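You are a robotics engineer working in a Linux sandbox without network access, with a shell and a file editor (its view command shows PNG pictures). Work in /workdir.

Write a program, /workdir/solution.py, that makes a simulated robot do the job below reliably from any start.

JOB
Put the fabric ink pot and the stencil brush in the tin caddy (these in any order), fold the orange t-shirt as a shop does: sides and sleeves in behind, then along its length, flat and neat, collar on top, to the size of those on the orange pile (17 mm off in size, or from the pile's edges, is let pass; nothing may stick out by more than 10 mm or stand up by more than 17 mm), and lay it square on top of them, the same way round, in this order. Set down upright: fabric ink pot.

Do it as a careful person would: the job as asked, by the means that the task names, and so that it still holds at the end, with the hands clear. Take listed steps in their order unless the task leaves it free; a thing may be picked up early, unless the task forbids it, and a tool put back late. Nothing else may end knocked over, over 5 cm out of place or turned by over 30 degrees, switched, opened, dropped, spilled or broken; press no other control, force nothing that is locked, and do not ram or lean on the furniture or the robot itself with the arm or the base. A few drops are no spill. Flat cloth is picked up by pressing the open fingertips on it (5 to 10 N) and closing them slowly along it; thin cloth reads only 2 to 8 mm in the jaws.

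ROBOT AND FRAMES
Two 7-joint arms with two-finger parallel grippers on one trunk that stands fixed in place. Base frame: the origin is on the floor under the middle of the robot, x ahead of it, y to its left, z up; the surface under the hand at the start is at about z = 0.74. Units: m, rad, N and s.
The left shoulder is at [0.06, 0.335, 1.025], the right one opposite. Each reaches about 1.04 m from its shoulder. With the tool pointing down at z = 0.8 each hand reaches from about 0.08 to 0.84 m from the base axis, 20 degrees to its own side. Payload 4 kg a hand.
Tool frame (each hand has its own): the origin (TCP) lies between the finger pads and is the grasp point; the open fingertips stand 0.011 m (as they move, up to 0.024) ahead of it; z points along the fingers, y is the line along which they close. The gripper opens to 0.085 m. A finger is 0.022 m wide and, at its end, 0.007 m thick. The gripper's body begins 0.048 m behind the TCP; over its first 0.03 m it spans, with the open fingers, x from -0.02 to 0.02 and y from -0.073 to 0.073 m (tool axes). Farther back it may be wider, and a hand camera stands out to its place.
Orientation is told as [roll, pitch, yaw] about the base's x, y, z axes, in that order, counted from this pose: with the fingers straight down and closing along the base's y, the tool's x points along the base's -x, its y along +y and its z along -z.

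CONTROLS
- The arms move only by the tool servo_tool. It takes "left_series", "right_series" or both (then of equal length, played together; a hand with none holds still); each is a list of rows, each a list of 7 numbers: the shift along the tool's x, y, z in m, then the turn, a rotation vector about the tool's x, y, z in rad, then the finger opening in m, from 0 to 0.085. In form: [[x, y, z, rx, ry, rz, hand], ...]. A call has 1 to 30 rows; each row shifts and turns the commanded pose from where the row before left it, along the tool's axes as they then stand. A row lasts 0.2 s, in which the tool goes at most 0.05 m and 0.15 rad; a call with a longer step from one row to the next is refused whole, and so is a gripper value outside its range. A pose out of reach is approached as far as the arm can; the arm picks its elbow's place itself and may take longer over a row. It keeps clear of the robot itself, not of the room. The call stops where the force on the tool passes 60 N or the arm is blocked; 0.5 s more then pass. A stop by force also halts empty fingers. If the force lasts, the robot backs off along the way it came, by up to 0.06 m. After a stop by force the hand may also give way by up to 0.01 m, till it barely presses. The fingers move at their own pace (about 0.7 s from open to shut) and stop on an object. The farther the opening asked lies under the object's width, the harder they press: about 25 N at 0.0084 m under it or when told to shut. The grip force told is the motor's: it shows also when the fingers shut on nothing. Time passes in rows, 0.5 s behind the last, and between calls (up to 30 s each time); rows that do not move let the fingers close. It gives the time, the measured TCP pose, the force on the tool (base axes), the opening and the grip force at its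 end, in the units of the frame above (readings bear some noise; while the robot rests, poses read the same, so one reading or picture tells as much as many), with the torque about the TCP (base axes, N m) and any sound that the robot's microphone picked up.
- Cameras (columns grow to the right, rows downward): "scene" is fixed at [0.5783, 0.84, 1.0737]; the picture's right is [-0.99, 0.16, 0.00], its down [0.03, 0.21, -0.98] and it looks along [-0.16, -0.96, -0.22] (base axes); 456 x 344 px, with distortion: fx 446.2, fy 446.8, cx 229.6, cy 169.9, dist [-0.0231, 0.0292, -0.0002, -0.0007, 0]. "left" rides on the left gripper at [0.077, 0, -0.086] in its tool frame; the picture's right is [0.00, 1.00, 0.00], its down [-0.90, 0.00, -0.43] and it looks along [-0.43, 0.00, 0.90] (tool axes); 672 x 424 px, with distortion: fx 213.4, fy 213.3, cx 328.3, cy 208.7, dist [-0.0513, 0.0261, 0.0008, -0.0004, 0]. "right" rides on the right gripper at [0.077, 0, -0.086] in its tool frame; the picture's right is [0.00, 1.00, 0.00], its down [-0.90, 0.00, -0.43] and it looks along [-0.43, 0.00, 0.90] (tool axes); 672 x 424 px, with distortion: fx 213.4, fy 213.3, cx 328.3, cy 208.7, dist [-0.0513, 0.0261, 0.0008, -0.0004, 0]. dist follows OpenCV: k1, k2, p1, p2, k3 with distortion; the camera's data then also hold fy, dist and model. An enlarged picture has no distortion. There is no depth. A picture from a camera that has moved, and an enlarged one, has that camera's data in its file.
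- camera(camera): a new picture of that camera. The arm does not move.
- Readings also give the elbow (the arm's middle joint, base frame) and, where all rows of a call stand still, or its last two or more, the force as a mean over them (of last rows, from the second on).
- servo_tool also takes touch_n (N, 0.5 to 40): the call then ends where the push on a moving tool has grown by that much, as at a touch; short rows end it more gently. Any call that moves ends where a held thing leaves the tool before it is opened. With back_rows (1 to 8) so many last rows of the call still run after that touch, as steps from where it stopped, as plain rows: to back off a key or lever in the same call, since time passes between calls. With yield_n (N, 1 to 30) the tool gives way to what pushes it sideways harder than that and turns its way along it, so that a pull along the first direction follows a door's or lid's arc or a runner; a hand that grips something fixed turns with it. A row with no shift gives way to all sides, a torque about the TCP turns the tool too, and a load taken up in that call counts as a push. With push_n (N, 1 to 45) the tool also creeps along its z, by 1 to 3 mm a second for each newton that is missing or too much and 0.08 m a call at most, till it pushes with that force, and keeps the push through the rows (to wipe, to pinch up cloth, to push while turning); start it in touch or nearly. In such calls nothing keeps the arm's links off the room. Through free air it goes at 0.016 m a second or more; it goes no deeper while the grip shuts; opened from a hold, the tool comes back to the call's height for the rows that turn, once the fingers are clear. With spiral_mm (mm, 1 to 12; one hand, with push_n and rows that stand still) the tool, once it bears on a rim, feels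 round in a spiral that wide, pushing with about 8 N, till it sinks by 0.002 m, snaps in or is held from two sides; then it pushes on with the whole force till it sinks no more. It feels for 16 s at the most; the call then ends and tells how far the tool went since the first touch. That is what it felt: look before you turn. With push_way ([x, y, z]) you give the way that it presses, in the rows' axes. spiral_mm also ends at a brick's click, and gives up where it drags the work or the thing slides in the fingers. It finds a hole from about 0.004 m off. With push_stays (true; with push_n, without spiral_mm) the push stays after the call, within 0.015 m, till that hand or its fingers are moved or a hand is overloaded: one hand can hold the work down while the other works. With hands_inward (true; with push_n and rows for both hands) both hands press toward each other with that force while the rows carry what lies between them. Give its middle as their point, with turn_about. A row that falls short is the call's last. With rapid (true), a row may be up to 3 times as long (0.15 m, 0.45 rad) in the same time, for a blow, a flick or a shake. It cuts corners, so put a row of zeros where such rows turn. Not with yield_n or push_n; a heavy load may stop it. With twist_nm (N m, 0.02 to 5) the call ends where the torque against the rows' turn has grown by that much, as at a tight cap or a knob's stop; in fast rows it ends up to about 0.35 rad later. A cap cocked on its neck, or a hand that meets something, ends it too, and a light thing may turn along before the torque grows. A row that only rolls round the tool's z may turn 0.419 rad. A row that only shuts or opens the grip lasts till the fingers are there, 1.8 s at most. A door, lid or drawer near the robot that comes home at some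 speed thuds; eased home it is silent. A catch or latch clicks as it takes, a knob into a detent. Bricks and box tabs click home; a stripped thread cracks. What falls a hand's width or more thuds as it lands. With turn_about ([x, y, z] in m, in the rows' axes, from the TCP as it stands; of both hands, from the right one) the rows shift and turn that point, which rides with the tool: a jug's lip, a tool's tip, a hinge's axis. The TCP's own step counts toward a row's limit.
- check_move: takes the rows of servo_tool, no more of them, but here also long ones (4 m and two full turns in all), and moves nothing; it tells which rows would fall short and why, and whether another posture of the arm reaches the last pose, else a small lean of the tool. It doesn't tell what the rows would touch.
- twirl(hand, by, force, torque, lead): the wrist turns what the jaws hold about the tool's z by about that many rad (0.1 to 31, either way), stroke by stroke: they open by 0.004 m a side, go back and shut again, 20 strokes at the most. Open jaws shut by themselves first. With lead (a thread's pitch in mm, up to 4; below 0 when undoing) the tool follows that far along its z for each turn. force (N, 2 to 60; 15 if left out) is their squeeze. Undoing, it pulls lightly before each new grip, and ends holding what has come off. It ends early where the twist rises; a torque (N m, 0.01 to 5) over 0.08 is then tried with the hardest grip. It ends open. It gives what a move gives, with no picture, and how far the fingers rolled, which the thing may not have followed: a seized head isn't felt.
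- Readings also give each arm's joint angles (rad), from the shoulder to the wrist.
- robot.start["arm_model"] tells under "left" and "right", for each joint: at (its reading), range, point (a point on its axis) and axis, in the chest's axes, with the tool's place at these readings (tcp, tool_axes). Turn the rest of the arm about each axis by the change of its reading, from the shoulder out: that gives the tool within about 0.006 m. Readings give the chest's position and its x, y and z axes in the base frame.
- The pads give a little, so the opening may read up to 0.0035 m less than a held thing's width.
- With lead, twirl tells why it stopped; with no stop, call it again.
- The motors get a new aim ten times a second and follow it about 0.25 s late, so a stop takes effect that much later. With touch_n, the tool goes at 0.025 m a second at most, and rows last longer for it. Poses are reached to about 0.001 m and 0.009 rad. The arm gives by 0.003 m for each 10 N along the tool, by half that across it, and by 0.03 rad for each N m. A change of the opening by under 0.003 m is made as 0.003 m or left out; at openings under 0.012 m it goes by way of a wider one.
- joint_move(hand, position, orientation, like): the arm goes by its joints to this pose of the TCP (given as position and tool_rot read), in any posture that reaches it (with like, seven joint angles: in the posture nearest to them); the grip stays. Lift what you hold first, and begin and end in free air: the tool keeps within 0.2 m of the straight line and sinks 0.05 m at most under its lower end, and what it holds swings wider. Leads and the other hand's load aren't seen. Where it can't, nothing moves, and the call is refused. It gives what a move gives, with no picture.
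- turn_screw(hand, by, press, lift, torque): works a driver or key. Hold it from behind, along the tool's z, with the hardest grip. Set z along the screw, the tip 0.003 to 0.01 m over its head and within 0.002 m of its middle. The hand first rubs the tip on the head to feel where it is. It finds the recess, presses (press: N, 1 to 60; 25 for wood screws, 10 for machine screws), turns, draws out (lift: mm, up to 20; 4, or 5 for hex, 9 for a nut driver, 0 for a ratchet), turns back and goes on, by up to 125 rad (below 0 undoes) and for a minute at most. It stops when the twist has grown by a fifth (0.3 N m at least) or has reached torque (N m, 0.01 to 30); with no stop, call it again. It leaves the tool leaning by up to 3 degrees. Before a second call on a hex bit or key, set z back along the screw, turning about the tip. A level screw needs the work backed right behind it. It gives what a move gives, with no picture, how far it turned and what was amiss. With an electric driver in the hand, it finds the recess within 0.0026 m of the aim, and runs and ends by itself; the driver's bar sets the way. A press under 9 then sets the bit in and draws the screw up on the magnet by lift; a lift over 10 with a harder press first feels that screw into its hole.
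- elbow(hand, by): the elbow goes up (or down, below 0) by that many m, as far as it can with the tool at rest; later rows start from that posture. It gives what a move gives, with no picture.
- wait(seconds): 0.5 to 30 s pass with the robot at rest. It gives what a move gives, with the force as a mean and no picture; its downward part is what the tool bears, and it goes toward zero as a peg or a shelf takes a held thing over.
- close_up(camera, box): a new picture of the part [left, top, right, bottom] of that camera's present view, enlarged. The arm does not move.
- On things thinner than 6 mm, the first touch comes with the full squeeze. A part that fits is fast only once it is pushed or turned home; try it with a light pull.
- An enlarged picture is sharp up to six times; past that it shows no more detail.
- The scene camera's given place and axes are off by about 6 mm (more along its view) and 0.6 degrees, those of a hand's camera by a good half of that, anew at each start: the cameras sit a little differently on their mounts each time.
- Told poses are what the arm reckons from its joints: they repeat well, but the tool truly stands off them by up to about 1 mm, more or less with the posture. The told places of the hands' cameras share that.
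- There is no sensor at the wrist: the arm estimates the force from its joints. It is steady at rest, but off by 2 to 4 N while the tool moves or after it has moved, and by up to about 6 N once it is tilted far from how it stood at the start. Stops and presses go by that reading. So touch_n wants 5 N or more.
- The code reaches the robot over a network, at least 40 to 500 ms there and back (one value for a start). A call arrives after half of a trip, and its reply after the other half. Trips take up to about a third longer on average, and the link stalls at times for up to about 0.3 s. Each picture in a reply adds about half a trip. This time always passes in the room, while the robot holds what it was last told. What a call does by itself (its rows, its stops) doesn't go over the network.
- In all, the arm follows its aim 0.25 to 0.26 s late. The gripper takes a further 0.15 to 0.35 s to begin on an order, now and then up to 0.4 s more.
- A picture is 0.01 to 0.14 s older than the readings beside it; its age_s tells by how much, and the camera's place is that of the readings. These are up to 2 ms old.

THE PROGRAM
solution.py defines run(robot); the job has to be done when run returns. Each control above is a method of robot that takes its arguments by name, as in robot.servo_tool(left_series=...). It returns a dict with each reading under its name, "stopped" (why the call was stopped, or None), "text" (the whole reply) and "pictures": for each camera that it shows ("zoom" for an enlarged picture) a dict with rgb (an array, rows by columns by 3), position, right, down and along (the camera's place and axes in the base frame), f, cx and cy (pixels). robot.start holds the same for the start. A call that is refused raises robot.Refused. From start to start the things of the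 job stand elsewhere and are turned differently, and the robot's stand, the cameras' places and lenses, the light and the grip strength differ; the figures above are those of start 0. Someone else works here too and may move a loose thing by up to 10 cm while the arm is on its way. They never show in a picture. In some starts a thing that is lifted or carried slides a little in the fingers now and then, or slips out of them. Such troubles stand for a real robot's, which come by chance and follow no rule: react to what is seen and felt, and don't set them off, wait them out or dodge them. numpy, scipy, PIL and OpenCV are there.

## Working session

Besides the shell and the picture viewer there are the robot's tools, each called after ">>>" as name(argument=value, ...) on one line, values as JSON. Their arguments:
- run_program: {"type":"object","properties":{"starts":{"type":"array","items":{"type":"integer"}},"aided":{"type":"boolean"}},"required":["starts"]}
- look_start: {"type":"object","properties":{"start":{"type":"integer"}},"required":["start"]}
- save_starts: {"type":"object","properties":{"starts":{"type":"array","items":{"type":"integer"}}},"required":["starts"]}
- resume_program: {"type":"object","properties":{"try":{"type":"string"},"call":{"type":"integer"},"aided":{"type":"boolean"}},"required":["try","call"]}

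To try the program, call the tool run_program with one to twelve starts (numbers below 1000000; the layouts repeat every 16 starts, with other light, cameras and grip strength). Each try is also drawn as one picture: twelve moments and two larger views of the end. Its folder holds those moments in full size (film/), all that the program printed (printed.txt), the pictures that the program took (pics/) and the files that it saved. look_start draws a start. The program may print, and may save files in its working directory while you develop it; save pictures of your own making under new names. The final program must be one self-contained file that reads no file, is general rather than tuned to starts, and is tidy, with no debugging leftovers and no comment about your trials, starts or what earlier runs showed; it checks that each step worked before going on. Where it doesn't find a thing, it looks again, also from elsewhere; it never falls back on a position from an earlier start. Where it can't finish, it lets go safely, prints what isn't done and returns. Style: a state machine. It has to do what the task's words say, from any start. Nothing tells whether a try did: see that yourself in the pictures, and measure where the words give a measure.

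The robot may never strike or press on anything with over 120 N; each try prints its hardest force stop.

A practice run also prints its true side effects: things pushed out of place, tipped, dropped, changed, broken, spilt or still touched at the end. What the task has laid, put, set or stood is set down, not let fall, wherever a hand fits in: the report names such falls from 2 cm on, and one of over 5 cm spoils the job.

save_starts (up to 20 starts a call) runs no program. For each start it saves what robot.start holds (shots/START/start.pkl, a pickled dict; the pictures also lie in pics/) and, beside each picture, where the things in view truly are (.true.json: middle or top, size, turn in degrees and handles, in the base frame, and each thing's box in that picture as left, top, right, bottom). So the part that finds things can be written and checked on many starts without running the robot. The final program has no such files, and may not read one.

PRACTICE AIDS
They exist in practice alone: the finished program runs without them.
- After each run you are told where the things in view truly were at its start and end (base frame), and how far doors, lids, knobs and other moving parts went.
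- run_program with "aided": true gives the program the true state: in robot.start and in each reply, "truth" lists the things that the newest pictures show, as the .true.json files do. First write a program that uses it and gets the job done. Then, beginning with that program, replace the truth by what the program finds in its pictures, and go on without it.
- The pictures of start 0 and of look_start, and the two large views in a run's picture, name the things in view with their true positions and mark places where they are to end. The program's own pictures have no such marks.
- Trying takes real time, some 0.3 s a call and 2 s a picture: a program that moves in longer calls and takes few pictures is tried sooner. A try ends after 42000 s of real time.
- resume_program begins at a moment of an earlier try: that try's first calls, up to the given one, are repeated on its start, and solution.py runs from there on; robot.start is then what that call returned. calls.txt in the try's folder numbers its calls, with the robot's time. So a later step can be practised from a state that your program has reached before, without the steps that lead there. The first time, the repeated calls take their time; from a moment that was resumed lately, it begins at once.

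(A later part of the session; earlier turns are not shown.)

```bash
cd /workdir; cat src/p5_job.py
```

```text
# ---------------------------------------------------------------- the job

OUTLOOKS = (                     # where the two cameras look to take in the whole table
    {"left": (0.655, 0.22), "right": (0.655, -0.17)},
    {"left": (0.62, 0.32), "right": (0.70, -0.1)},
    {"left": (0.70, 0.14), "right": (0.62, -0.26)},
)
RESTS = {"left": Aim(np.array([0.53, 0.48, TABLE_Z + 0.3]), hand_axes(), OPEN),
         "right": Aim(np.array([0.6, -0.37, TABLE_Z + 0.38]), hand_axes(), OPEN)}

TRIES_PER_THING = 8
LOW_CARRY = 0.02                 # how high things are carried over the table
HIGH_CARRY = 0.051               # and over the caddy's rim
PILE_NAP = 0.006                 # a folded shirt bears this much above the level of its print

SIDE_PINCH = 0.04                # jaw opening that gathers the shirt's front and back
SIDE_PINCH_READS = 0.0033        # what the jaws read at least when they have both
MIDDLE_PINCH = 0.068             # the same for these and the folded-in sides under them
MIDDLE_PINCH_READS = 0.0048
WIDER = (0.0, 0.006, 0.012)      # added to these openings, try by try
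CLOSING = 0.008                  # by how much the jaws close in a row; faster, the lower layers stay behind
HEM_INSET = 0.025                # from the hem to the one pinch of a side fold
COLLAR_INSET = 0.04              # from the collar's tips to the other
BEND_TAKES = 0.025               # of the shirt's length, where it is folded across
FIRST_FOLD = (0.005, -0.008)     # beyond half the pile's width, at the hem and at the collar
STRIP = (0.008, -0.016)          # the same for the whole width: the shoulders roll out while it hangs
SPREAD = {"left": 0.049, "right": -0.05}      # where the hands take the strip, from its middle line
SQUEEZE = 0.01                   # how far each comes in while it hangs, so that its sides stay shut
TOE_IN = 260
RUN_UP = 0.455                   # from the pile's middle to that of the strip, sideways
HANG_REACH = 0.2                 # from the fold's place on the pile to where the open end comes down
LEAST_TURN, MOST_TURN = 1.6, 4.5  # by which a shirt that lies askew is turned and laid anew
LAYINGS = 3


class Grip(NamedTuple):
    """How a hand takes a pot or brush; it leans about the line along which its jaws close."""
    hand: str
    turn: float
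    lean: float

    def aim(self, thing, back=0.0, lift=0.0, opening=None):
        axes = hand_axes(self.turn, self.lean)
        point = thing.point(thing.kind.hold)
        if not thing.upright:
            point = tips_at(np.r_[point[:2], TABLE_Z + 0.003], axes).position
        return {self.hand: Aim(point + lift * UP - back * axes[:, 2], axes, opening)}

    def carried(self, thing, place):
        """The grip and the thing, once the thing is at a frame's place and the hand turned as the frame."""
        frame = replace(place, yaw=thing.frame.yaw + place.yaw - self.turn)
        return self._replace(turn=place.yaw), replace(thing, frame=frame)


def side_hold(frame, half, u, v, z, turn, tilt=0.0, leans=(0.0, 0.0), opening=None, **more):
    """Both hands on a line along the shirt, `half` from its middle, the left at the collar's end."""
    yaw = frame.yaw + turn
    centre, along = frame.point(u, v, TABLE_Z + z), half * heading(yaw)
    return {"left": tips_at(centre + along, hand_axes(yaw, leans[0], tilt, flipped=True), opening),
            "right": tips_at(centre - along, hand_axes(yaw, leans[1], tilt), opening), **more}


def middle_hold(frame, z, tilt=0.0, squeeze=0.0, upright=0.0, leans=None, opening=None, **more):
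    """Both hands on a line across the shirt (the frame's v), each nearer to the other by `squeeze`.

    Both lean to the left, the left one more, to clear each other and what stands right of the pile.
    """
    places = {hand: frame.point(v=v - squeeze * np.sign(v), z=z) for hand, v in SPREAD.items()}
    leans = leans or (43 - upright + TOE_IN * squeeze, 9 - upright - 400 * squeeze)
    return {**{hand: tips_at(places[hand], hand_axes(frame.yaw - 90, lean, tilt), opening)
               for hand, lean in zip(HANDS, leans)}, **more}


class Job:
    """Each state is a method that does one step, checks it and returns the next state."""

    def __init__(self, robot):
        self.arms = Arms(robot)
        self.to_fetch = [POT, BRUSH]
        self.to_do = ["fold the t-shirt", "lay it square on the pile"]
        self.tries = self.more_lean = self.layings = 0
        self.shirt_at = self.shirt = self.pile = self.caddy = None
        self.thing = self.grip = self.floor = self.sag = None
        self.laid_at = self.fold_line = self.crease = self.target = None

    def run(self):
        state = self.survey
        while state:
            try:
                state = state()
            except Trouble as trouble:
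                state = self.recover(state, trouble)
        left = [f"put the {kind.name} in the caddy" for kind in self.to_fetch] + self.to_do
        print("Not done: " + "; ".join(left) + "." if left else "The job is done.")

    def recover(self, state, trouble):
        """Lets go safely. A pot or brush is then looked for anew; other trouble ends the job."""
        print(f"{state.__name__}: {trouble}")
        try:
            self.let_go()
        except Trouble as further:
            print(f"let_go: {further}")
            return None
        return self.locate if self.pile and self.to_fetch and self.tries < TRIES_PER_THING else None

    def let_go(self):
        """Lowers what is held until it is borne, opens, and lifts the hands that are low."""
        arms = self.arms
        arms.call("wait", seconds=1.0)
        holding = [hand for hand in HANDS if arms.holds(hand)]
        if holding:
            drop = min(arms.aim(hand).position[2] for hand in holding) - TABLE_Z - TIP_AHEAD
            arms.feel({hand: Aim(arms.aim(hand).position - drop * UP) for hand in holding}, force=7)
        low = [hand for hand in HANDS if arms.aim(hand).position[2] < TABLE_Z + 0.14]
        if low or holding:
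            self.open_and_withdraw(set(low + holding))

    def open_and_withdraw(self, hands):
        arms = self.arms
        arms.move({hand: Aim(opening=min(OPEN, max(arms.asked[hand], arms.width(hand) + 0.012))) for hand in hands})
        arms.move({hand: Aim(arms.aim(hand).position - 0.11 * arms.aim(hand).axes[:, 2]) for hand in hands}, step=0.025)

    # -- looking

    def outlook(self, places):
        for hand in sorted(HANDS, key=lambda hand: self.arms.aim(hand).position[2]):
            self.arms.swing(hand, camera_over(places[hand], 0.53, lean=12))
        return [self.arms.look(hand) for hand in HANDS]

    def cloth_from_above(self, point, z=CLOTH_Z, **camera):
        """The outline of the cloth at a point; if it is not all seen, it is looked at from elsewhere."""
        for shift in (0.0, 0.025, -0.025):
            self.arms.move({"right": camera_over(point[:2] + [shift, -abs(shift)], **camera)})
            outline = self.arms.look("right").cloth_at(point, z)
            if outline is not None:
                return outline
        raise Trouble("the cloth is not wholly in view")

    def survey(self):
        """Finds the shirt, the pile and the caddy, and trues the cameras on the shirt."""
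        arms = self.arms
        for places in OUTLOOKS:
            views = self.outlook(places)
            patches = [convex(outline) for outline, _ in views[1].cloth_outlines(CLOTH_Z) if area(outline) > 0.015]
            self.caddy = find_caddy(views[1], Frame(*places["right"]), 0.35)
            if len(patches) >= 2 and self.caddy:
                break
        else:
            raise Trouble("the t-shirt, the pile and the caddy are not all found")
        self.shirt_at, pile_at = ((patch.min(0) + patch.max(0)) / 2 for patch in patches[:2])

        arms.swing("left", RESTS["left"])
        arms.move({"right": camera_over(self.shirt_at - [0.1, 0.05], 0.34, turn=-80)})
        views.append(arms.look("right"))
        arms.move(*({"right": camera_over(self.shirt_at - [0.08, 0], 0.34, turn)} for turn in (0, 90)))
        views.append(arms.look("right"))
        arms.mounts, disagreement = fit_mounts(views, patches[0])
        if disagreement > 0.0015:
            raise Trouble("the cameras' pictures do not agree")

        arms.swing("right", camera_over(pile_at + [0, 0.16], 0.38))
        aside = arms.look("right")
        arms.move({"right": camera_over(pile_at, 0.38)})
        level = height_of_cloth(arms.look("right"), aside, patches[1])
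        outline = self.cloth_from_above(pile_at, level - 0.004, height=0.38)
        self.pile = measure_stack(outline, 0.0, level + PILE_NAP)
        return self.locate

    # -- the pot and the brush

    def in_caddy(self, thing):
        return self.caddy.distance(thing.point()) < -CADDY_WALL - 0.008 and (thing.upright or thing.kind is not POT)

    def locate(self):
        kind = self.to_fetch[0]
        self.tries += 1
        for places in OUTLOOKS:
            self.thing = find_thing(kind, self.outlook(places), self.shirt_at, 0.55)
            if self.thing:
                return self.next_thing if self.in_caddy(self.thing) else self.approach
        raise Trouble(f"the {kind.name} is not found")

    def choose_grip(self):
        """The right hand, which reaches the caddy, if it reaches the thing too; else the left."""
        thing = self.thing
        if thing.kind is POT and not thing.upright:
            raise Trouble("the pot lies on its side")
        for hand in reversed(HANDS):
            facing = azimuth(thing.point() - self.arms.shoulder(hand))
            if not thing.upright:
                choices = [(wrap(thing.frame.yaw - facing, 180) + facing, 15)]
            elif self.pile.distance(thing.point()) < 0.1:
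                choices = [(self.pile.frame.yaw + 90, 15)]
            else:
                choices = [(facing, lean) for lean in (15, 30, 40)]
            for grip in (Grip(hand, *choice) for choice in choices):
                if all(self.arms.reaches(hand, grip.aim(thing, back, lift)[hand]) for back, lift in ((0.14, 0), (0, 0.03))):
                    return grip
        raise Trouble(f"the {thing.kind.name} is out of reach")

    def approach(self):
        """Comes near in two steps and looks at each, as the thing may have been moved."""
        arms, kind = self.arms, self.thing.kind
        for _ in range(4):
            self.grip = self.choose_grip()
            idle = next(hand for hand in HANDS if hand != self.grip.hand)
            arms.swing(idle, RESTS[idle], elbow_out=-5)
            arms.swing(self.grip.hand, self.grip.aim(self.thing, 0.14)[self.grip.hand], -20 if idle == "left" else 0)
            for back in (0.12, 0.06):
                arms.move(self.grip.aim(self.thing, back, opening=2 * kind.radius + 0.027))
                seen = find_thing(kind, [arms.look(self.grip.hand)], self.thing.point(), 0.13, self.thing.upright)
                if seen is None:
                    raise Trouble(f"the {kind.name} is not where it was")
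                shift = np.linalg.norm(seen.point(kind.hold) - self.thing.point(kind.hold))
                turn = 0.0 if seen.upright else wrap(seen.frame.yaw - self.thing.frame.yaw, 180)
                self.thing, self.grip = seen, self.grip._replace(turn=self.grip.turn + turn)
                if shift > 0.02 or abs(turn) > 20:
                    break
            else:
                return self.take
            arms.move({self.grip.hand: Aim(arms.aim(self.grip.hand).position + (0.14 - back) * UP)})
        raise Trouble(f"the {kind.name} does not stay in one place")

    def take(self):
        arms, hand, kind = self.arms, self.grip.hand, self.thing.kind
        arms.move(self.grip.aim(self.thing, back=0.055))
        if arms.feel(self.grip.aim(self.thing), force=10) > 0.008:
            raise Trouble(f"something is in the way at the {kind.name}")
        arms.move({**self.grip.aim(self.thing)}, jaws(2 * kind.radius - 0.012, [hand], rows=3))
        if abs(arms.width(hand) - 2 * kind.radius) > 0.007:
            raise Trouble(f"the jaws have not closed on the {kind.name}")
        self.sag = 0.0
        return self.carry_to_caddy if hand == "right" else self.carry_across

    def carry(self, place, *lifts):
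        """Takes the thing straight to a place, low unless the pile or the caddy is in the way."""
        way = np.linspace(self.thing.point(), place.point(), 20)
        room = min(panel.distance(point) for panel in (self.pile, self.caddy) for point in way)
        lift = LOW_CARRY if room > self.thing.kind.radius + 0.008 else HIGH_CARRY
        start = self.grip.aim(self.thing, lift=lift + self.sag)
        self.grip, self.thing = self.grip.carried(self.thing, place)
        self.arms.move(start, *(self.grip.aim(self.thing, lift=height + self.sag) for height in (lift, *lifts)), step=0.03)
        if not self.arms.holds(self.grip.hand):
            raise Trouble(f"the {self.thing.kind.name} has slipped from the hand")

    def carry_across(self):
        """Brings the thing to the bare table beside the pile, where the right hand reaches it."""
        self.carry(self.pile.frame.moved(-0.02, self.pile.width / 2 + 0.049, turn=-25))
        self.floor = TABLE_Z
        return self.set_down

    def carry_to_caddy(self):
        """Looks at the caddy and the held thing from beside it; what has slid far is set down and taken anew."""
        beside = self.pile.frame.local(self.caddy.frame.point())[0] - 0.055, self.pile.width / 2 + 0.06
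        self.carry(self.pile.frame.moved(*beside), HIGH_CARRY)
        view = self.arms.look("right")
        self.caddy = find_caddy(view, self.caddy.frame, 0.11) or self.caddy
        if self.thing.upright:
            held = replace(self.thing, frame=replace(self.thing.frame, yaw=self.grip.turn), floor=TABLE_Z + HIGH_CARRY)
            self.sag = max(0.0, sag_of(held, view) - 0.004)
            if self.sag > 0.011:
                return self.carry_across
        if self.thing.kind is POT:
            place = self.caddy.frame.moved(0.018, -0.034)
        elif self.thing.upright:
            place = self.caddy.frame.moved(0.022, 0.036)
        else:
            place = self.caddy.frame.moved(0.0, 0.031, turn=38)
        self.carry(place)
        self.floor = CADDY_FLOOR_Z
        return self.set_down

    def set_down(self):
        """Lowers the thing until it is borne and lets go of it; not if it is borne too high up."""
        below = self.grip.aim(self.thing, lift=self.floor - TABLE_Z - 0.005)
        if all(self.arms.feel(below, force) > 0.018 + self.sag for force in (6, 9)):
            if self.floor == TABLE_Z:
                raise Trouble("something is in the way on the table")
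            return self.carry_across
        self.open_and_withdraw([self.grip.hand])
        return self.check_caddy if self.floor > TABLE_Z else self.locate

    def check_caddy(self):
        self.arms.move({"right": camera_over(self.caddy.frame.point(), 0.3)})
        view = self.arms.look("right")
        seen = find_thing(self.thing.kind, [view], self.thing.point(), 0.04, self.thing.upright)
        return self.next_thing if seen and self.in_caddy(seen) else self.locate

    def next_thing(self):
        self.to_fetch.pop(0)
        self.tries = 0
        return self.locate if self.to_fetch else self.pinch_first_side

    # -- the shirt

    def pinch(self, hold, height, opening, reads, force):
        """Presses the open fingertips on the cloth and shuts them, again where they catch too little.

        `hold` gives the station of both hands for a height over the table.
        """
        arms, hands = self.arms, HANDS
        for wider in WIDER:
            def only(z, **more):
                return {**{hand: hold(z)[hand]._replace(opening=opening + wider) for hand in hands}, **more}

            arms.move(only(height + 0.04), only(height, step=0.02))
            arms.press(jaws(opening + wider, hands, rows=2), jaws(0.0, hands, rows=round(opening / CLOSING)), force=force)
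            hands = [hand for hand in hands if arms.width(hand) < reads]
            if not hands or wider == WIDER[-1]:
                break
            arms.press(jaws(opening + wider, hands, rows=4), force=force)      # smooths out what was gathered
        if any(arms.width(hand) < 0.75 * reads for hand in hands):
            raise Trouble("the fingers do not catch all the layers of the cloth")

    def check_held(self):
        if not all(self.arms.holds(hand) for hand in HANDS):
            raise Trouble("the cloth has slipped from a hand")

    def side_hold(self, frame, *station, **more):
        return side_hold(frame, (self.shirt.length - HEM_INSET - COLLAR_INSET) / 2, *station, **more)

    def slant(self, offsets):
        """The angle of a line with these offsets at the hem and at the collar."""
        return np.degrees((offsets[1] - offsets[0]) / self.shirt.length)

    def pinch_first_side(self):
        """Pinches the line of the left fold at the hem and at the shoulder."""
        arms = self.arms
        arms.swing("left", RESTS["left"])
        point, camera = self.shirt_at - [0, 0.06], {"height": 0.55, "lean": 15}
        arms.swing("right", camera_over(point, **camera))
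        self.shirt = measure_shirt(self.cloth_from_above(point, **camera))
        if self.shirt is None or abs(wrap(self.shirt.frame.yaw - self.pile.frame.yaw)) > 30:
            raise Trouble("the t-shirt does not lie open with its collar away from the robot")
        self.fold_line = self.shirt.frame.moved((HEM_INSET - COLLAR_INSET) / 2, self.pile.width / 2 + np.mean(FIRST_FOLD),
                                                self.slant(FIRST_FOLD))

        def hold(z):
            return self.side_hold(self.fold_line, 0, 0, z, 0, leans=(25 + self.more_lean, 10 + self.more_lean))

        while self.more_lean < 10 and not arms.reaches("left", hold(0.11)["left"]):
            self.more_lean += 5
        arms.swing("right", RESTS["right"])
        arms.swing("left", hold(0.11)["left"], elbow_out=30)
        arms.swing("right", hold(0.11)["right"], elbow_out=5)
        self.pinch(hold, 0.007, SIDE_PINCH, SIDE_PINCH_READS, force=8)
        return self.fold_first_side

    def fold_first_side(self):
        """Hangs the shirt from that line, turns it crosswise and lays it face up on its folded-in side."""
        hem = self.shirt.foot
        aside = self.pile.frame.y + RUN_UP - hem.y

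        def hold(u, v, z, turn=90, tilt=-10, leans=(10, 0), **more):
            return self.side_hold(hem, u, v, z, turn, tilt, leans, **more)

        rising = [hold(u, v + share * aside, z, turn, tilt, np.add(leans, self.more_lean)) for u, v, share, z, turn, tilt, leans in (
            (0.205, 0.036, 0.05, 0.14, 12, 0, (25, 10)), (0.195, 0.022, 0.15, 0.2, 28, -6, (22, 10)),
            (0.185, 0.008, 0.3, 0.26, 45, -12, (20, 10)), (0.185, 0.005, 0.5, 0.31, 60, -21, (18, 8)),
            (0.185, 0.003, 0.75, 0.36, 75, -30, (15, 5)))]
        self.arms.move(*rising, hold(0.265, aside, 0.375, tilt=-40), hold(0.42, aside, 0.35, tilt=-42), step=0.03)
        self.check_held()
        self.arms.move(*(hold(u, aside, z, tilt=tilt) for u, z, tilt in (
            (0.4, 0.335, -42), (0.26, 0.16, -36), (0.19, 0.1, -30), (0.11, 0.08, -23), (0.05, 0.05, -16), (0.02, 0.017, -10))), step=0.028)
        self.arms.move(jaws(0.022), hold(0.01, aside, 0.07, step=0.02), hold(0.08, aside + 0.04, 0.2, tilt=0),
                       {"left": hold(0.08, aside + 0.17, 0.26, tilt=0, opening=OPEN)["left"]})
        self.laid_at = hem.moved(0.105, aside, turn=90)
        return self.pinch_second_side

    def pinch_second_side(self):
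        """Pinches the line that lies the pile's width beyond the first fold."""
        outline = self.cloth_from_above(self.laid_at.point(v=-0.06), height=0.47, lean=12)
        offset, slope = side_line(outline, self.laid_at, 1, (-0.18, 0.16))
        edge = self.laid_at.moved(v=offset, turn=np.degrees(slope))
        u, v = edge.local(outline).T
        hem = np.median(u[(u < -0.1) & (v < -0.02) & (v > -self.pile.width)])
        if abs(slope) > 0.1 or v.max() > 0.02 or abs(u.max() - hem - self.shirt.length) > 0.03:
            raise Trouble("the first side is not folded in neatly")
        self.fold_line = edge.moved(hem + (self.shirt.length + HEM_INSET - COLLAR_INSET) / 2,
                                    0.001 - self.pile.width - np.mean(STRIP), -self.slant(STRIP))

        def hold(z):
            return self.side_hold(self.fold_line, 0, 0, z, 0)

        self.arms.move({"right": hold(0.2)["right"]}, hold(0.12))
        self.pinch(hold, 0.007, SIDE_PINCH, SIDE_PINCH_READS, force=8)
        return self.fold_second_side

    def fold_second_side(self):
        """Lifts that line until the side hangs free, and lays it back with the side drawn under."""
        def hold(v, z, tilt=0, u=0, **more):
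            return self.side_hold(self.fold_line, u, v, z, 0, tilt, **more)

        self.arms.move(hold(0.05, 0.11), hold(0.13, 0.16), hold(0.18, 0.165), hold(0.165, 0.15),
                       hold(0.04, 0.045, 10), hold(0.005, 0.017, 12), step=0.023)
        self.check_held()
        self.arms.move(jaws(0.022), hold(-0.005, 0.07, 12, step=0.02), hold(0.09, 0.2, u=0.04),
                       {"left": hold(0.11, 0.26, u=0.17, opening=OPEN)["left"]})
        self.laid_at = self.fold_line.moved(v=self.pile.width / 2)
        return self.pinch_middle

    def pinch_middle(self):
        """Pinches all the layers of the strip on the line where it is to be folded across."""
        arms = self.arms
        strip = measure_strip(self.cloth_from_above(self.laid_at.point(), CLOTH_Z + 0.005, height=0.34), self.laid_at.yaw)
        if abs(strip.width - self.pile.width - np.mean(STRIP)) > 0.02 or abs(strip.length - self.shirt.length) > 0.03:
            raise Trouble("the sides are not folded in neatly")
        self.crease = strip.foot.moved(u=self.shirt.length - self.pile.length - BEND_TAKES)

        def hold(z):
            return middle_hold(self.crease, TABLE_Z + z, upright=7)

        left = arms.aim("left")
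        arms.move({"left": Aim(axes=about("z", 90) @ left.axes), "right": Aim(self.crease.point(-0.18, -0.06, TABLE_Z + 0.22))})
        for hand, aside, elbow_out in (("left", 0.07, 25), ("right", -0.18, 15)):
            aim = hold(0.14)[hand]
            arms.swing(hand, aim._replace(position=aim.position + aside * heading(self.crease.yaw)), elbow_out)
        arms.move({**jaws(MIDDLE_PINCH, rows=4)}, hold(0.11))
        self.pinch(hold, 0.011, MIDDLE_PINCH, MIDDLE_PINCH_READS, force=10)
        return self.draw_onto_pile

    def draw_onto_pile(self):
        """Lifts the fold until the halves lie back to back, and draws them up over the pile's left edge."""
        crease, pile = self.crease, self.pile.frame
        way = ((crease.moved(-0.02), 0.066, 0), (crease.moved(-0.08), 0.11, 0), (crease.moved(-0.14, -0.003, 4), 0.12, 0),
               (pile.moved(0.022, 0.19, 102), 0.12, -5), (pile.moved(0.04, 0.11, 94), 0.125, -12),
               (pile.moved(0.04, 0.04, 84), 0.14, -18), (pile.moved(0.035, 0.0, 80), 0.155, -20),
               (pile.moved(0.03, -0.024, 78), 0.168, -21))
        self.arms.move(*(middle_hold(frame, TABLE_Z + z, tilt, upright=7 - index) for index, (frame, z, tilt) in enumerate(way)),
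                       step=0.028)
        self.check_held()
        self.target = pile.moved(u=0.0165 - self.pile.length / 2)
        return self.turn_onto_pile

    def over_pile(self, u, height, tilt, squeeze=0.0, **more):
        """Both hands at a height over the pile, `u` beyond the place where the fold is to lie."""
        return middle_hold(self.target.moved(u=u), self.pile.top + height, tilt, squeeze, **more)

    def laying_way(self):
        """From where the open end just clears the pile's far end to where the shirt lies flat."""
        return [self.over_pile(0.155, 0.163, 24, 0.8 * SQUEEZE), self.over_pile(0.025, 0.043, 17, 0.1 * SQUEEZE),
                self.over_pile(0.0, 0.02, 15)]

    def lay(self, *lifting):
        hanging = self.over_pile(HANG_REACH, 0.218, 26, SQUEEZE, step=0.045, turn=0.148)
        self.arms.move(*lifting, hanging, *self.laying_way(), step=0.028)
        self.check_held()
        self.layings += 1
        return self.square_up

    def turn_onto_pile(self):
        """Lifts the shirt just clear, turns its collar end away from the robot and lays it down."""
        return self.lay(*(middle_hold(self.pile.frame.moved(*place), self.pile.top + height, tilt, squeeze, step=0.045, turn=0.148)
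                          for *place, height, tilt, squeeze in ((0.045, 0.002, 62, 0.21, -10, 0.6 * SQUEEZE),
                                                                (0.085, 0.008, 30, 0.222, 10, SQUEEZE))))

    def square_up(self):
        """Still holding the fold, looks whether the collar's end lies to one side; if so, lays it anew."""
        skew = overhang(self.arms.look("left"), self.pile, 1) - overhang(self.arms.look("right"), self.pile, -1)
        yaw = self.target.yaw - np.degrees(0.8 * skew / HANG_REACH)
        yaw = np.clip(yaw, self.pile.frame.yaw - MOST_TURN, self.pile.frame.yaw + MOST_TURN)
        if abs(yaw - self.target.yaw) < LEAST_TURN or self.layings == LAYINGS:
            return self.release
        lifting = self.laying_way()[1::-1]
        self.target = replace(self.target, yaw=yaw)
        return self.lay(*lifting, self.over_pile(HANG_REACH, 0.225, 26, SQUEEZE))

    def release(self):
        """Lets go, and pats down the fold where it was pinched."""
        def pat(height, **more):
            return self.over_pile(0.008, height, 10, -0.023, leans=(42, 20), opening=0.02, **more)

        self.arms.move(jaws(0.03), self.over_pile(-0.023, 0.073, 15, step=0.02), pat(0.073), pat(0.023, step=0.02))
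        self.arms.press(jaws(0.02, rows=2), force=10)
        self.arms.move(pat(0.08))
        self.to_do.remove("fold the t-shirt")
        return self.inspect

    def inspect(self):
        """With the hands clear, measures the folded shirt against the pile under it."""
        self.arms.move({"left": tips_at(self.pile.frame.point(-0.04, 0.45, TABLE_Z + 0.22), hand_axes(-90, 25), OPEN),
                        "right": camera_over(self.pile.frame.point(), 0.36, turn=-90)})
        outline = self.cloth_from_above(self.pile.frame.point(), self.pile.top + 0.012, height=0.41)
        if max(self.pile.distance(point) for point in convex(outline)) > 0.017:
            raise Trouble("the t-shirt stands out over the pile")
        self.to_do.remove("lay it square on the pile")
        return None


def run(robot):
    Job(robot).run()
```

>>> run_program(starts=[0,1,2,3,4,5,6,7,9,10,11,13], aided=true)

```text
start 0: the program ran to its end; ended at 265 s after 99 calls; force stops 0; side effects: none; picture: runs/031_start0/film.png
truly, at the start (base frame, m): fabric ink pot middle [0.51, -0.214, 0.766], turned -98.0 degrees; tin caddy top [0.735, -0.365, 0.743], turned -90.0 degrees; stencil brush middle [0.545, 0.254, 0.787], turned -113.0 degrees; orange t-shirt middle [0.646, -0.005, 0.742], its own corners (two of the hem, then the upper outer ends) [[0.415, 0.161, 0.742], [0.415, -0.172, 0.742], [0.761, -0.258, 0.743], [0.761, 0.247, 0.743]], the middle of its top edge [0.849, -0.005, 0.742], 100% lying open; folded orange t-shirt middle [0.536, -0.36, 0.771], turned -89.0 degrees; folded orange t-shirt middle [0.535, -0.368, 0.75], turned -91.0 degrees; tin caddy middle [0.735, -0.365, 0.755], turned -90.0 degrees
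truly, at the end (base frame, m): fabric ink pot middle [0.756, -0.396, 0.77], turned 171.0 degrees; tin caddy top [0.735, -0.365, 0.743], turned -90.0 degrees; stencil brush middle [0.759, -0.327, 0.791], turned -163.0 degrees; orange t-shirt middle [0.52, -0.359, 0.796], its own corners (two of the hem, then the upper outer ends) [[0.598, -0.308, 0.784], [0.591, -0.407, 0.79], [0.581, -0.322, 0.803], [0.576, -0.392, 0.789]], the middle of its top edge [0.644, -0.354, 0.783], 30% lying open; folded orange t-shirt middle [0.536, -0.36, 0.771], turned -89.0 degrees; folded orange t-shirt middle [0.535, -0.368, 0.75], turned -91.0 degrees; tin caddy middle [0.735, -0.365, 0.755], turned -90.0 degrees
The job is done.

start 1: the program ran to its end; ended at 321 s after 118 calls; force stops 0; side effects: none; picture: runs/031_start1/film.png
truly, at the start (base frame, m): fabric ink pot middle [0.573, -0.209, 0.766], turned -89.0 degrees; tin caddy top [0.735, -0.365, 0.743], turned -90.0 degrees; stencil brush middle [0.595, 0.273, 0.787], turned -57.0 degrees; orange t-shirt middle [0.646, -0.005, 0.742], its own corners (two of the hem, then the upper outer ends) [[0.415, 0.161, 0.742], [0.415, -0.172, 0.742], [0.761, -0.258, 0.743], [0.761, 0.247, 0.743]], the middle of its top edge [0.849, -0.005, 0.742], 100% lying open; folded orange t-shirt middle [0.536, -0.36, 0.771], turned -89.0 degrees; folded orange t-shirt middle [0.535, -0.368, 0.75], turned -91.0 degrees; checked napkin middle [0.607, 0.469, 0.76], its own corners [[0.706, 0.527, 0.741], [0.653, 0.406, 0.741], [0.652, 0.416, 0.756], [0.493, 0.545, 0.741]], 28% lying open; tin caddy middle [0.735, -0.365, 0.755], turned -90.0 degrees
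truly, at the end (base frame, m): fabric ink pot middle [0.754, -0.395, 0.77], turned 63.0 degrees; tin caddy top [0.735, -0.365, 0.743], turned -90.0 degrees; stencil brush middle [0.757, -0.325, 0.791], turned -106.0 degrees; orange t-shirt middle [0.522, -0.36, 0.794], its own corners (two of the hem, then the upper outer ends) [[0.597, -0.312, 0.786], [0.607, -0.417, 0.784], [0.586, -0.329, 0.803], [0.565, -0.389, 0.796]], the middle of its top edge [0.646, -0.357, 0.783], 31% lying open; folded orange t-shirt middle [0.536, -0.36, 0.771], turned -89.0 degrees; folded orange t-shirt middle [0.535, -0.368, 0.75], turned -91.0 degrees; tin caddy middle [0.735, -0.365, 0.755], turned -90.0 degrees
The job is done.

start 2: the program ran to its end; ended at 265 s after 97 calls; force stops 0; side effects: none; picture: runs/031_start2/film.png
truly, at the start (base frame, m): fabric ink pot middle [0.564, -0.206, 0.766], turned -87.0 degrees; tin caddy top [0.735, -0.365, 0.743], turned -90.0 degrees; stencil brush middle [0.5, 0.181, 0.787], turned -96.0 degrees; orange t-shirt middle [0.646, -0.005, 0.742], its own corners (two of the hem, then the upper outer ends) [[0.415, 0.162, 0.742], [0.415, -0.171, 0.742], [0.761, -0.257, 0.743], [0.761, 0.247, 0.743]], the middle of its top edge [0.849, -0.005, 0.742], 100% lying open; folded orange t-shirt middle [0.536, -0.36, 0.771], turned -89.0 degrees; folded orange t-shirt middle [0.535, -0.368, 0.75], turned -91.0 degrees; tin caddy middle [0.735, -0.365, 0.755], turned -90.0 degrees
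truly, at the end (base frame, m): fabric ink pot middle [0.755, -0.398, 0.77], turned -178.0 degrees; tin caddy top [0.735, -0.365, 0.743], turned -90.0 degrees; stencil brush middle [0.76, -0.327, 0.791], turned -146.0 degrees; orange t-shirt middle [0.519, -0.361, 0.795], its own corners (two of the hem, then the upper outer ends) [[0.603, -0.293, 0.786], [0.593, -0.4, 0.794], [0.595, -0.347, 0.808], [0.548, -0.393, 0.788]], the middle of its top edge [0.634, -0.353, 0.783], 29% lying open; folded orange t-shirt middle [0.536, -0.36, 0.771], turned -89.0 degrees; folded orange t-shirt middle [0.535, -0.368, 0.75], turned -91.0 degrees; tin caddy middle [0.735, -0.365, 0.755], turned -90.0 degrees
The job is done.

start 3: the program ran to its end; ended at 294 s after 116 calls; force stops 0; side effects: none; picture: runs/031_start3/film.png
truly, at the start (base frame, m): fabric ink pot middle [0.559, -0.208, 0.766], turned -77.0 degrees; tin caddy top [0.735, -0.365, 0.743], turned -90.0 degrees; stencil brush middle [0.562, 0.296, 0.752], turned 133.0 degrees; orange t-shirt middle [0.646, -0.005, 0.742], its own corners (two of the hem, then the upper outer ends) [[0.415, 0.162, 0.742], [0.415, -0.171, 0.742], [0.761, -0.257, 0.743], [0.761, 0.247, 0.743]], the middle of its top edge [0.849, -0.005, 0.742], 100% lying open; folded orange t-shirt middle [0.536, -0.36, 0.771], turned -89.0 degrees; folded orange t-shirt middle [0.535, -0.368, 0.75], turned -91.0 degrees; tin caddy middle [0.735, -0.365, 0.755], turned -90.0 degrees; checked napkin middle [0.607, 0.469, 0.76], its own corners [[0.706, 0.527, 0.741], [0.652, 0.406, 0.741], [0.652, 0.416, 0.756], [0.493, 0.545, 0.741]], 28% lying open
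truly, at the end (base frame, m): fabric ink pot middle [0.763, -0.402, 0.77], turned -166.0 degrees; tin caddy top [0.735, -0.365, 0.743], turned -90.0 degrees; stencil brush middle [0.735, -0.332, 0.756], turned -52.0 degrees; orange t-shirt middle [0.522, -0.36, 0.794], its own corners (two of the hem, then the upper outer ends) [[0.596, -0.31, 0.784], [0.615, -0.422, 0.788], [0.588, -0.327, 0.803], [0.572, -0.397, 0.787]], the middle of its top edge [0.638, -0.356, 0.783], 30% lying open; folded orange t-shirt middle [0.536, -0.36, 0.771], turned -89.0 degrees; folded orange t-shirt middle [0.535, -0.368, 0.75], turned -91.0 degrees; tin caddy middle [0.735, -0.365, 0.755], turned -90.0 degrees
The job is done.

start 4: the program ran to its end; ended at 291 s after 115 calls; force stops 0; side effects: none; picture: runs/031_start4/film.png
truly, at the start (base frame, m): fabric ink pot middle [0.505, -0.214, 0.766], turned -80.0 degrees; tin caddy top [0.735, -0.365, 0.743], turned -90.0 degrees; stencil brush middle [0.465, 0.197, 0.787], turned -119.0 degrees; orange t-shirt middle [0.646, -0.005, 0.742], its own corners (two of the hem, then the upper outer ends) [[0.415, 0.161, 0.742], [0.415, -0.172, 0.742], [0.761, -0.258, 0.743], [0.761, 0.247, 0.743]], the middle of its top edge [0.849, -0.005, 0.742], 100% lying open; folded orange t-shirt middle [0.536, -0.36, 0.771], turned -89.0 degrees; folded orange t-shirt middle [0.535, -0.368, 0.75], turned -91.0 degrees; tin caddy middle [0.735, -0.365, 0.755], turned -90.0 degrees
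truly, at the end (base frame, m): fabric ink pot middle [0.753, -0.398, 0.77], turned 73.0 degrees; tin caddy top [0.735, -0.365, 0.743], turned -90.0 degrees; stencil brush middle [0.759, -0.328, 0.791], turned -172.0 degrees; orange t-shirt middle [0.522, -0.361, 0.796], its own corners (two of the hem, then the upper outer ends) [[0.6, -0.312, 0.785], [0.593, -0.411, 0.787], [0.589, -0.327, 0.808], [0.575, -0.393, 0.795]], the middle of its top edge [0.641, -0.362, 0.783], 30% lying open; folded orange t-shirt middle [0.536, -0.36, 0.771], turned -89.0 degrees; folded orange t-shirt middle [0.535, -0.368, 0.75], turned -91.0 degrees; tin caddy middle [0.735, -0.365, 0.755], turned -90.0 degrees
The job is done.

start 5: the program ran to its end; ended at 248 s after 96 calls; force stops 0; side effects: none; picture: runs/031_start5/film.png
truly, at the start (base frame, m): fabric ink pot middle [0.499, -0.257, 0.766], turned -91.0 degrees; tin caddy top [0.735, -0.415, 0.743], turned -90.0 degrees; stencil brush middle [0.542, 0.18, 0.787], turned -120.0 degrees; orange t-shirt middle [0.646, -0.055, 0.742], its own corners (two of the hem, then the upper outer ends) [[0.415, 0.111, 0.742], [0.415, -0.222, 0.742], [0.761, -0.308, 0.743], [0.761, 0.197, 0.743]], the middle of its top edge [0.849, -0.055, 0.742], 100% lying open; folded orange t-shirt middle [0.536, -0.41, 0.771], turned -89.0 degrees; folded orange t-shirt middle [0.535, -0.418, 0.75], turned -91.0 degrees; tin caddy middle [0.735, -0.415, 0.755], turned -90.0 degrees
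truly, at the end (base frame, m): fabric ink pot middle [0.757, -0.447, 0.77], turned 179.0 degrees; tin caddy top [0.735, -0.415, 0.743], turned -90.0 degrees; stencil brush middle [0.76, -0.377, 0.791], turned -167.0 degrees; orange t-shirt middle [0.525, -0.41, 0.797], its own corners (two of the hem, then the upper outer ends) [[0.598, -0.363, 0.783], [0.608, -0.463, 0.785], [0.591, -0.374, 0.804], [0.577, -0.435, 0.787]], the middle of its top edge [0.643, -0.414, 0.783], 29% lying open; folded orange t-shirt middle [0.536, -0.41, 0.771], turned -89.0 degrees; folded orange t-shirt middle [0.535, -0.418, 0.75], turned -91.0 degrees; tin caddy middle [0.735, -0.415, 0.755], turned -90.0 degrees
The job is done.

start 6: the program ran to its end; ended at 299 s after 102 calls; force stops 0; side effects: none; picture: runs/031_start6/film.png
truly, at the start (base frame, m): fabric ink pot middle [0.48, -0.205, 0.766], turned -82.0 degrees; tin caddy top [0.735, -0.365, 0.743], turned -90.0 degrees; stencil brush middle [0.587, 0.258, 0.787], turned -116.0 degrees; orange t-shirt middle [0.646, -0.005, 0.742], its own corners (two of the hem, then the upper outer ends) [[0.415, 0.162, 0.742], [0.415, -0.171, 0.742], [0.761, -0.257, 0.743], [0.761, 0.247, 0.743]], the middle of its top edge [0.849, -0.005, 0.742], 100% lying open; folded orange t-shirt middle [0.536, -0.36, 0.771], turned -89.0 degrees; folded orange t-shirt middle [0.535, -0.368, 0.75], turned -91.0 degrees; tin caddy middle [0.735, -0.365, 0.755], turned -90.0 degrees; checked napkin middle [0.607, 0.469, 0.76], its own corners [[0.706, 0.527, 0.741], [0.652, 0.406, 0.741], [0.652, 0.416, 0.756], [0.493, 0.545, 0.741]], 28% lying open
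truly, at the end (base frame, m): fabric ink pot middle [0.757, -0.397, 0.77], turned -172.0 degrees; tin caddy top [0.735, -0.365, 0.743], turned -90.0 degrees; stencil brush middle [0.755, -0.328, 0.791], turned -165.0 degrees; orange t-shirt middle [0.522, -0.362, 0.796], its own corners (two of the hem, then the upper outer ends) [[0.613, -0.305, 0.789], [0.607, -0.415, 0.785], [0.589, -0.319, 0.802], [0.566, -0.374, 0.791]], the middle of its top edge [0.637, -0.361, 0.783], 28% lying open; folded orange t-shirt middle [0.536, -0.36, 0.771], turned -89.0 degrees; folded orange t-shirt middle [0.535, -0.368, 0.75], turned -91.0 degrees; tin caddy middle [0.735, -0.365, 0.755], turned -90.0 degrees
The job is done.

start 7: the program ran to its end; ended at 257 s after 99 calls; force stops 0; side effects: none; picture: runs/031_start7/film.png
truly, at the start (base frame, m): fabric ink pot middle [0.479, -0.207, 0.766], turned -101.0 degrees; tin caddy top [0.735, -0.365, 0.743], turned -90.0 degrees; stencil brush middle [0.573, 0.186, 0.787], turned -126.0 degrees; orange t-shirt middle [0.646, -0.005, 0.742], its own corners (two of the hem, then the upper outer ends) [[0.415, 0.161, 0.742], [0.415, -0.172, 0.742], [0.761, -0.258, 0.743], [0.761, 0.247, 0.743]], the middle of its top edge [0.849, -0.005, 0.742], 100% lying open; folded orange t-shirt middle [0.536, -0.36, 0.771], turned -89.0 degrees; folded orange t-shirt middle [0.535, -0.368, 0.75], turned -91.0 degrees; tin caddy middle [0.735, -0.365, 0.755], turned -90.0 degrees; checked napkin middle [0.607, 0.469, 0.76], its own corners [[0.706, 0.527, 0.741], [0.653, 0.406, 0.741], [0.652, 0.416, 0.756], [0.493, 0.545, 0.741]], 28% lying open
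truly, at the end (base frame, m): fabric ink pot middle [0.754, -0.395, 0.77], turned 167.0 degrees; tin caddy top [0.735, -0.365, 0.743], turned -90.0 degrees; stencil brush middle [0.758, -0.325, 0.791], turned -172.0 degrees; orange t-shirt middle [0.52, -0.359, 0.795], its own corners (two of the hem, then the upper outer ends) [[0.608, -0.306, 0.785], [0.586, -0.406, 0.791], [0.585, -0.322, 0.799], [0.583, -0.382, 0.791]], the middle of its top edge [0.638, -0.362, 0.783], 30% lying open; folded orange t-shirt middle [0.536, -0.36, 0.771], turned -89.0 degrees; folded orange t-shirt middle [0.535, -0.368, 0.75], turned -91.0 degrees; tin caddy middle [0.735, -0.365, 0.755], turned -90.0 degrees
The job is done.

start 9: the program ran to its end; ended at 283 s after 116 calls; force stops 0; side effects: none; picture: runs/031_start9/film.png
truly, at the start (base frame, m): fabric ink pot middle [0.559, -0.206, 0.766], turned -86.0 degrees; tin caddy top [0.735, -0.365, 0.743], turned -90.0 degrees; stencil brush middle [0.61, 0.287, 0.752], turned -83.0 degrees; orange t-shirt middle [0.646, -0.005, 0.742], its own corners (two of the hem, then the upper outer ends) [[0.415, 0.161, 0.742], [0.415, -0.172, 0.742], [0.761, -0.258, 0.743], [0.761, 0.247, 0.743]], the middle of its top edge [0.849, -0.005, 0.742], 100% lying open; folded orange t-shirt middle [0.536, -0.36, 0.771], turned -89.0 degrees; folded orange t-shirt middle [0.535, -0.368, 0.75], turned -91.0 degrees
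truly, at the end (base frame, m): fabric ink pot middle [0.755, -0.405, 0.77], turned 179.0 degrees; tin caddy top [0.735, -0.365, 0.743], turned -90.0 degrees; stencil brush middle [0.736, -0.334, 0.756], turned -51.0 degrees; orange t-shirt middle [0.524, -0.363, 0.796], its own corners (two of the hem, then the upper outer ends) [[0.608, -0.314, 0.786], [0.598, -0.393, 0.784], [0.586, -0.318, 0.805], [0.579, -0.361, 0.792]], the middle of its top edge [0.642, -0.366, 0.783], 29% lying open; folded orange t-shirt middle [0.536, -0.36, 0.771], turned -89.0 degrees; folded orange t-shirt middle [0.535, -0.368, 0.75], turned -91.0 degrees; tin caddy middle [0.735, -0.365, 0.755], turned -90.0 degrees
The job is done.

start 10: the program ran to its end; ended at 284 s after 99 calls; force stops 0; side effects: none; picture: runs/031_start10/film.png
truly, at the start (base frame, m): fabric ink pot middle [0.493, -0.269, 0.766], turned -91.0 degrees; tin caddy top [0.735, -0.415, 0.743], turned -90.0 degrees; stencil brush middle [0.478, 0.168, 0.787], turned -58.0 degrees; orange t-shirt middle [0.646, -0.055, 0.742], its own corners (two of the hem, then the upper outer ends) [[0.415, 0.112, 0.742], [0.415, -0.221, 0.742], [0.761, -0.307, 0.743], [0.761, 0.197, 0.743]], the middle of its top edge [0.849, -0.055, 0.742], 100% lying open; folded orange t-shirt middle [0.536, -0.41, 0.771], turned -89.0 degrees; folded orange t-shirt middle [0.535, -0.418, 0.75], turned -91.0 degrees; tin caddy middle [0.735, -0.415, 0.755], turned -90.0 degrees
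truly, at the end (base frame, m): fabric ink pot middle [0.753, -0.45, 0.77], turned 174.0 degrees; tin caddy top [0.735, -0.415, 0.743], turned -90.0 degrees; stencil brush middle [0.759, -0.379, 0.791], turned -117.0 degrees; orange t-shirt middle [0.519, -0.415, 0.796], its own corners (two of the hem, then the upper outer ends) [[0.607, -0.382, 0.786], [0.589, -0.472, 0.787], [0.583, -0.37, 0.805], [0.559, -0.459, 0.792]], the middle of its top edge [0.638, -0.41, 0.786], 30% lying open; folded orange t-shirt middle [0.536, -0.41, 0.771], turned -89.0 degrees; folded orange t-shirt middle [0.535, -0.418, 0.75], turned -91.0 degrees; tin caddy middle [0.735, -0.415, 0.755], turned -90.0 degrees; checked napkin middle [0.607, 0.419, 0.76], its own corners [[0.706, 0.477, 0.741], [0.652, 0.356, 0.741], [0.652, 0.366, 0.756], [0.493, 0.495, 0.741]], 28% lying open
The job is done.

start 11: the program ran to its end; ended at 245 s after 96 calls; force stops 0; side effects: none; picture: runs/031_start11/film.png
truly, at the start (base frame, m): fabric ink pot middle [0.54, -0.206, 0.766], turned -71.0 degrees; tin caddy top [0.735, -0.365, 0.743], turned -90.0 degrees; stencil brush middle [0.565, 0.238, 0.787], turned -105.0 degrees; orange t-shirt middle [0.646, -0.005, 0.742], its own corners (two of the hem, then the upper outer ends) [[0.415, 0.161, 0.742], [0.415, -0.172, 0.742], [0.761, -0.258, 0.743], [0.761, 0.247, 0.743]], the middle of its top edge [0.849, -0.005, 0.742], 100% lying open; folded orange t-shirt middle [0.536, -0.36, 0.771], turned -89.0 degrees; folded orange t-shirt middle [0.535, -0.368, 0.75], turned -91.0 degrees; tin caddy middle [0.735, -0.365, 0.755], turned -90.0 degrees; checked napkin middle [0.607, 0.469, 0.76], its own corners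 [[0.706, 0.527, 0.741], [0.653, 0.406, 0.741], [0.652, 0.416, 0.756], [0.493, 0.545, 0.741]], 28% lying open
truly, at the end (base frame, m): fabric ink pot middle [0.754, -0.398, 0.77], turned -163.0 degrees; tin caddy top [0.735, -0.365, 0.743], turned -90.0 degrees; stencil brush middle [0.759, -0.325, 0.791], turned -153.0 degrees; orange t-shirt middle [0.52, -0.361, 0.795], its own corners (two of the hem, then the upper outer ends) [[0.588, -0.303, 0.791], [0.61, -0.418, 0.785], [0.581, -0.323, 0.804], [0.575, -0.392, 0.795]], the middle of its top edge [0.638, -0.358, 0.783], 30% lying open; folded orange t-shirt middle [0.536, -0.36, 0.771], turned -89.0 degrees; folded orange t-shirt middle [0.535, -0.368, 0.75], turned -91.0 degrees; tin caddy middle [0.735, -0.365, 0.755], turned -90.0 degrees
The job is done.

start 13: the program ran to its end; ended at 301 s after 122 calls; force stops 0; side effects: none; picture: runs/031_start13/film.png
truly, at the start (base frame, m): fabric ink pot middle [0.578, -0.208, 0.766], turned -85.0 degrees; tin caddy top [0.785, -0.365, 0.743], turned -90.0 degrees; stencil brush middle [0.535, 0.266, 0.752], turned -17.0 degrees; orange t-shirt middle [0.696, -0.005, 0.742], its own corners (two of the hem, then the upper outer ends) [[0.465, 0.162, 0.742], [0.465, -0.171, 0.742], [0.811, -0.257, 0.743], [0.811, 0.247, 0.743]], the middle of its top edge [0.899, -0.005, 0.742], 100% lying open; folded orange t-shirt middle [0.586, -0.36, 0.771], turned -89.0 degrees; folded orange t-shirt middle [0.585, -0.368, 0.75], turned -91.0 degrees; checked napkin middle [0.657, 0.469, 0.76], its own corners [[0.756, 0.527, 0.741], [0.702, 0.406, 0.741], [0.702, 0.416, 0.756], [0.543, 0.545, 0.741]], 28% lying open
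truly, at the end (base frame, m): fabric ink pot middle [0.804, -0.404, 0.77], turned -179.0 degrees; tin caddy top [0.785, -0.365, 0.743], turned -90.0 degrees; stencil brush middle [0.785, -0.332, 0.756], turned -52.0 degrees; orange t-shirt middle [0.574, -0.362, 0.796], its own corners (two of the hem, then the upper outer ends) [[0.67, -0.308, 0.785], [0.638, -0.383, 0.785], [0.649, -0.321, 0.798], [0.618, -0.4, 0.8]], the middle of its top edge [0.691, -0.361, 0.783], 29% lying open; folded orange t-shirt middle [0.586, -0.36, 0.771], turned -89.0 degrees; folded orange t-shirt middle [0.585, -0.368, 0.75], turned -91.0 degrees; tin caddy middle [0.785, -0.365, 0.755], turned -90.0 degrees
The job is done.
```

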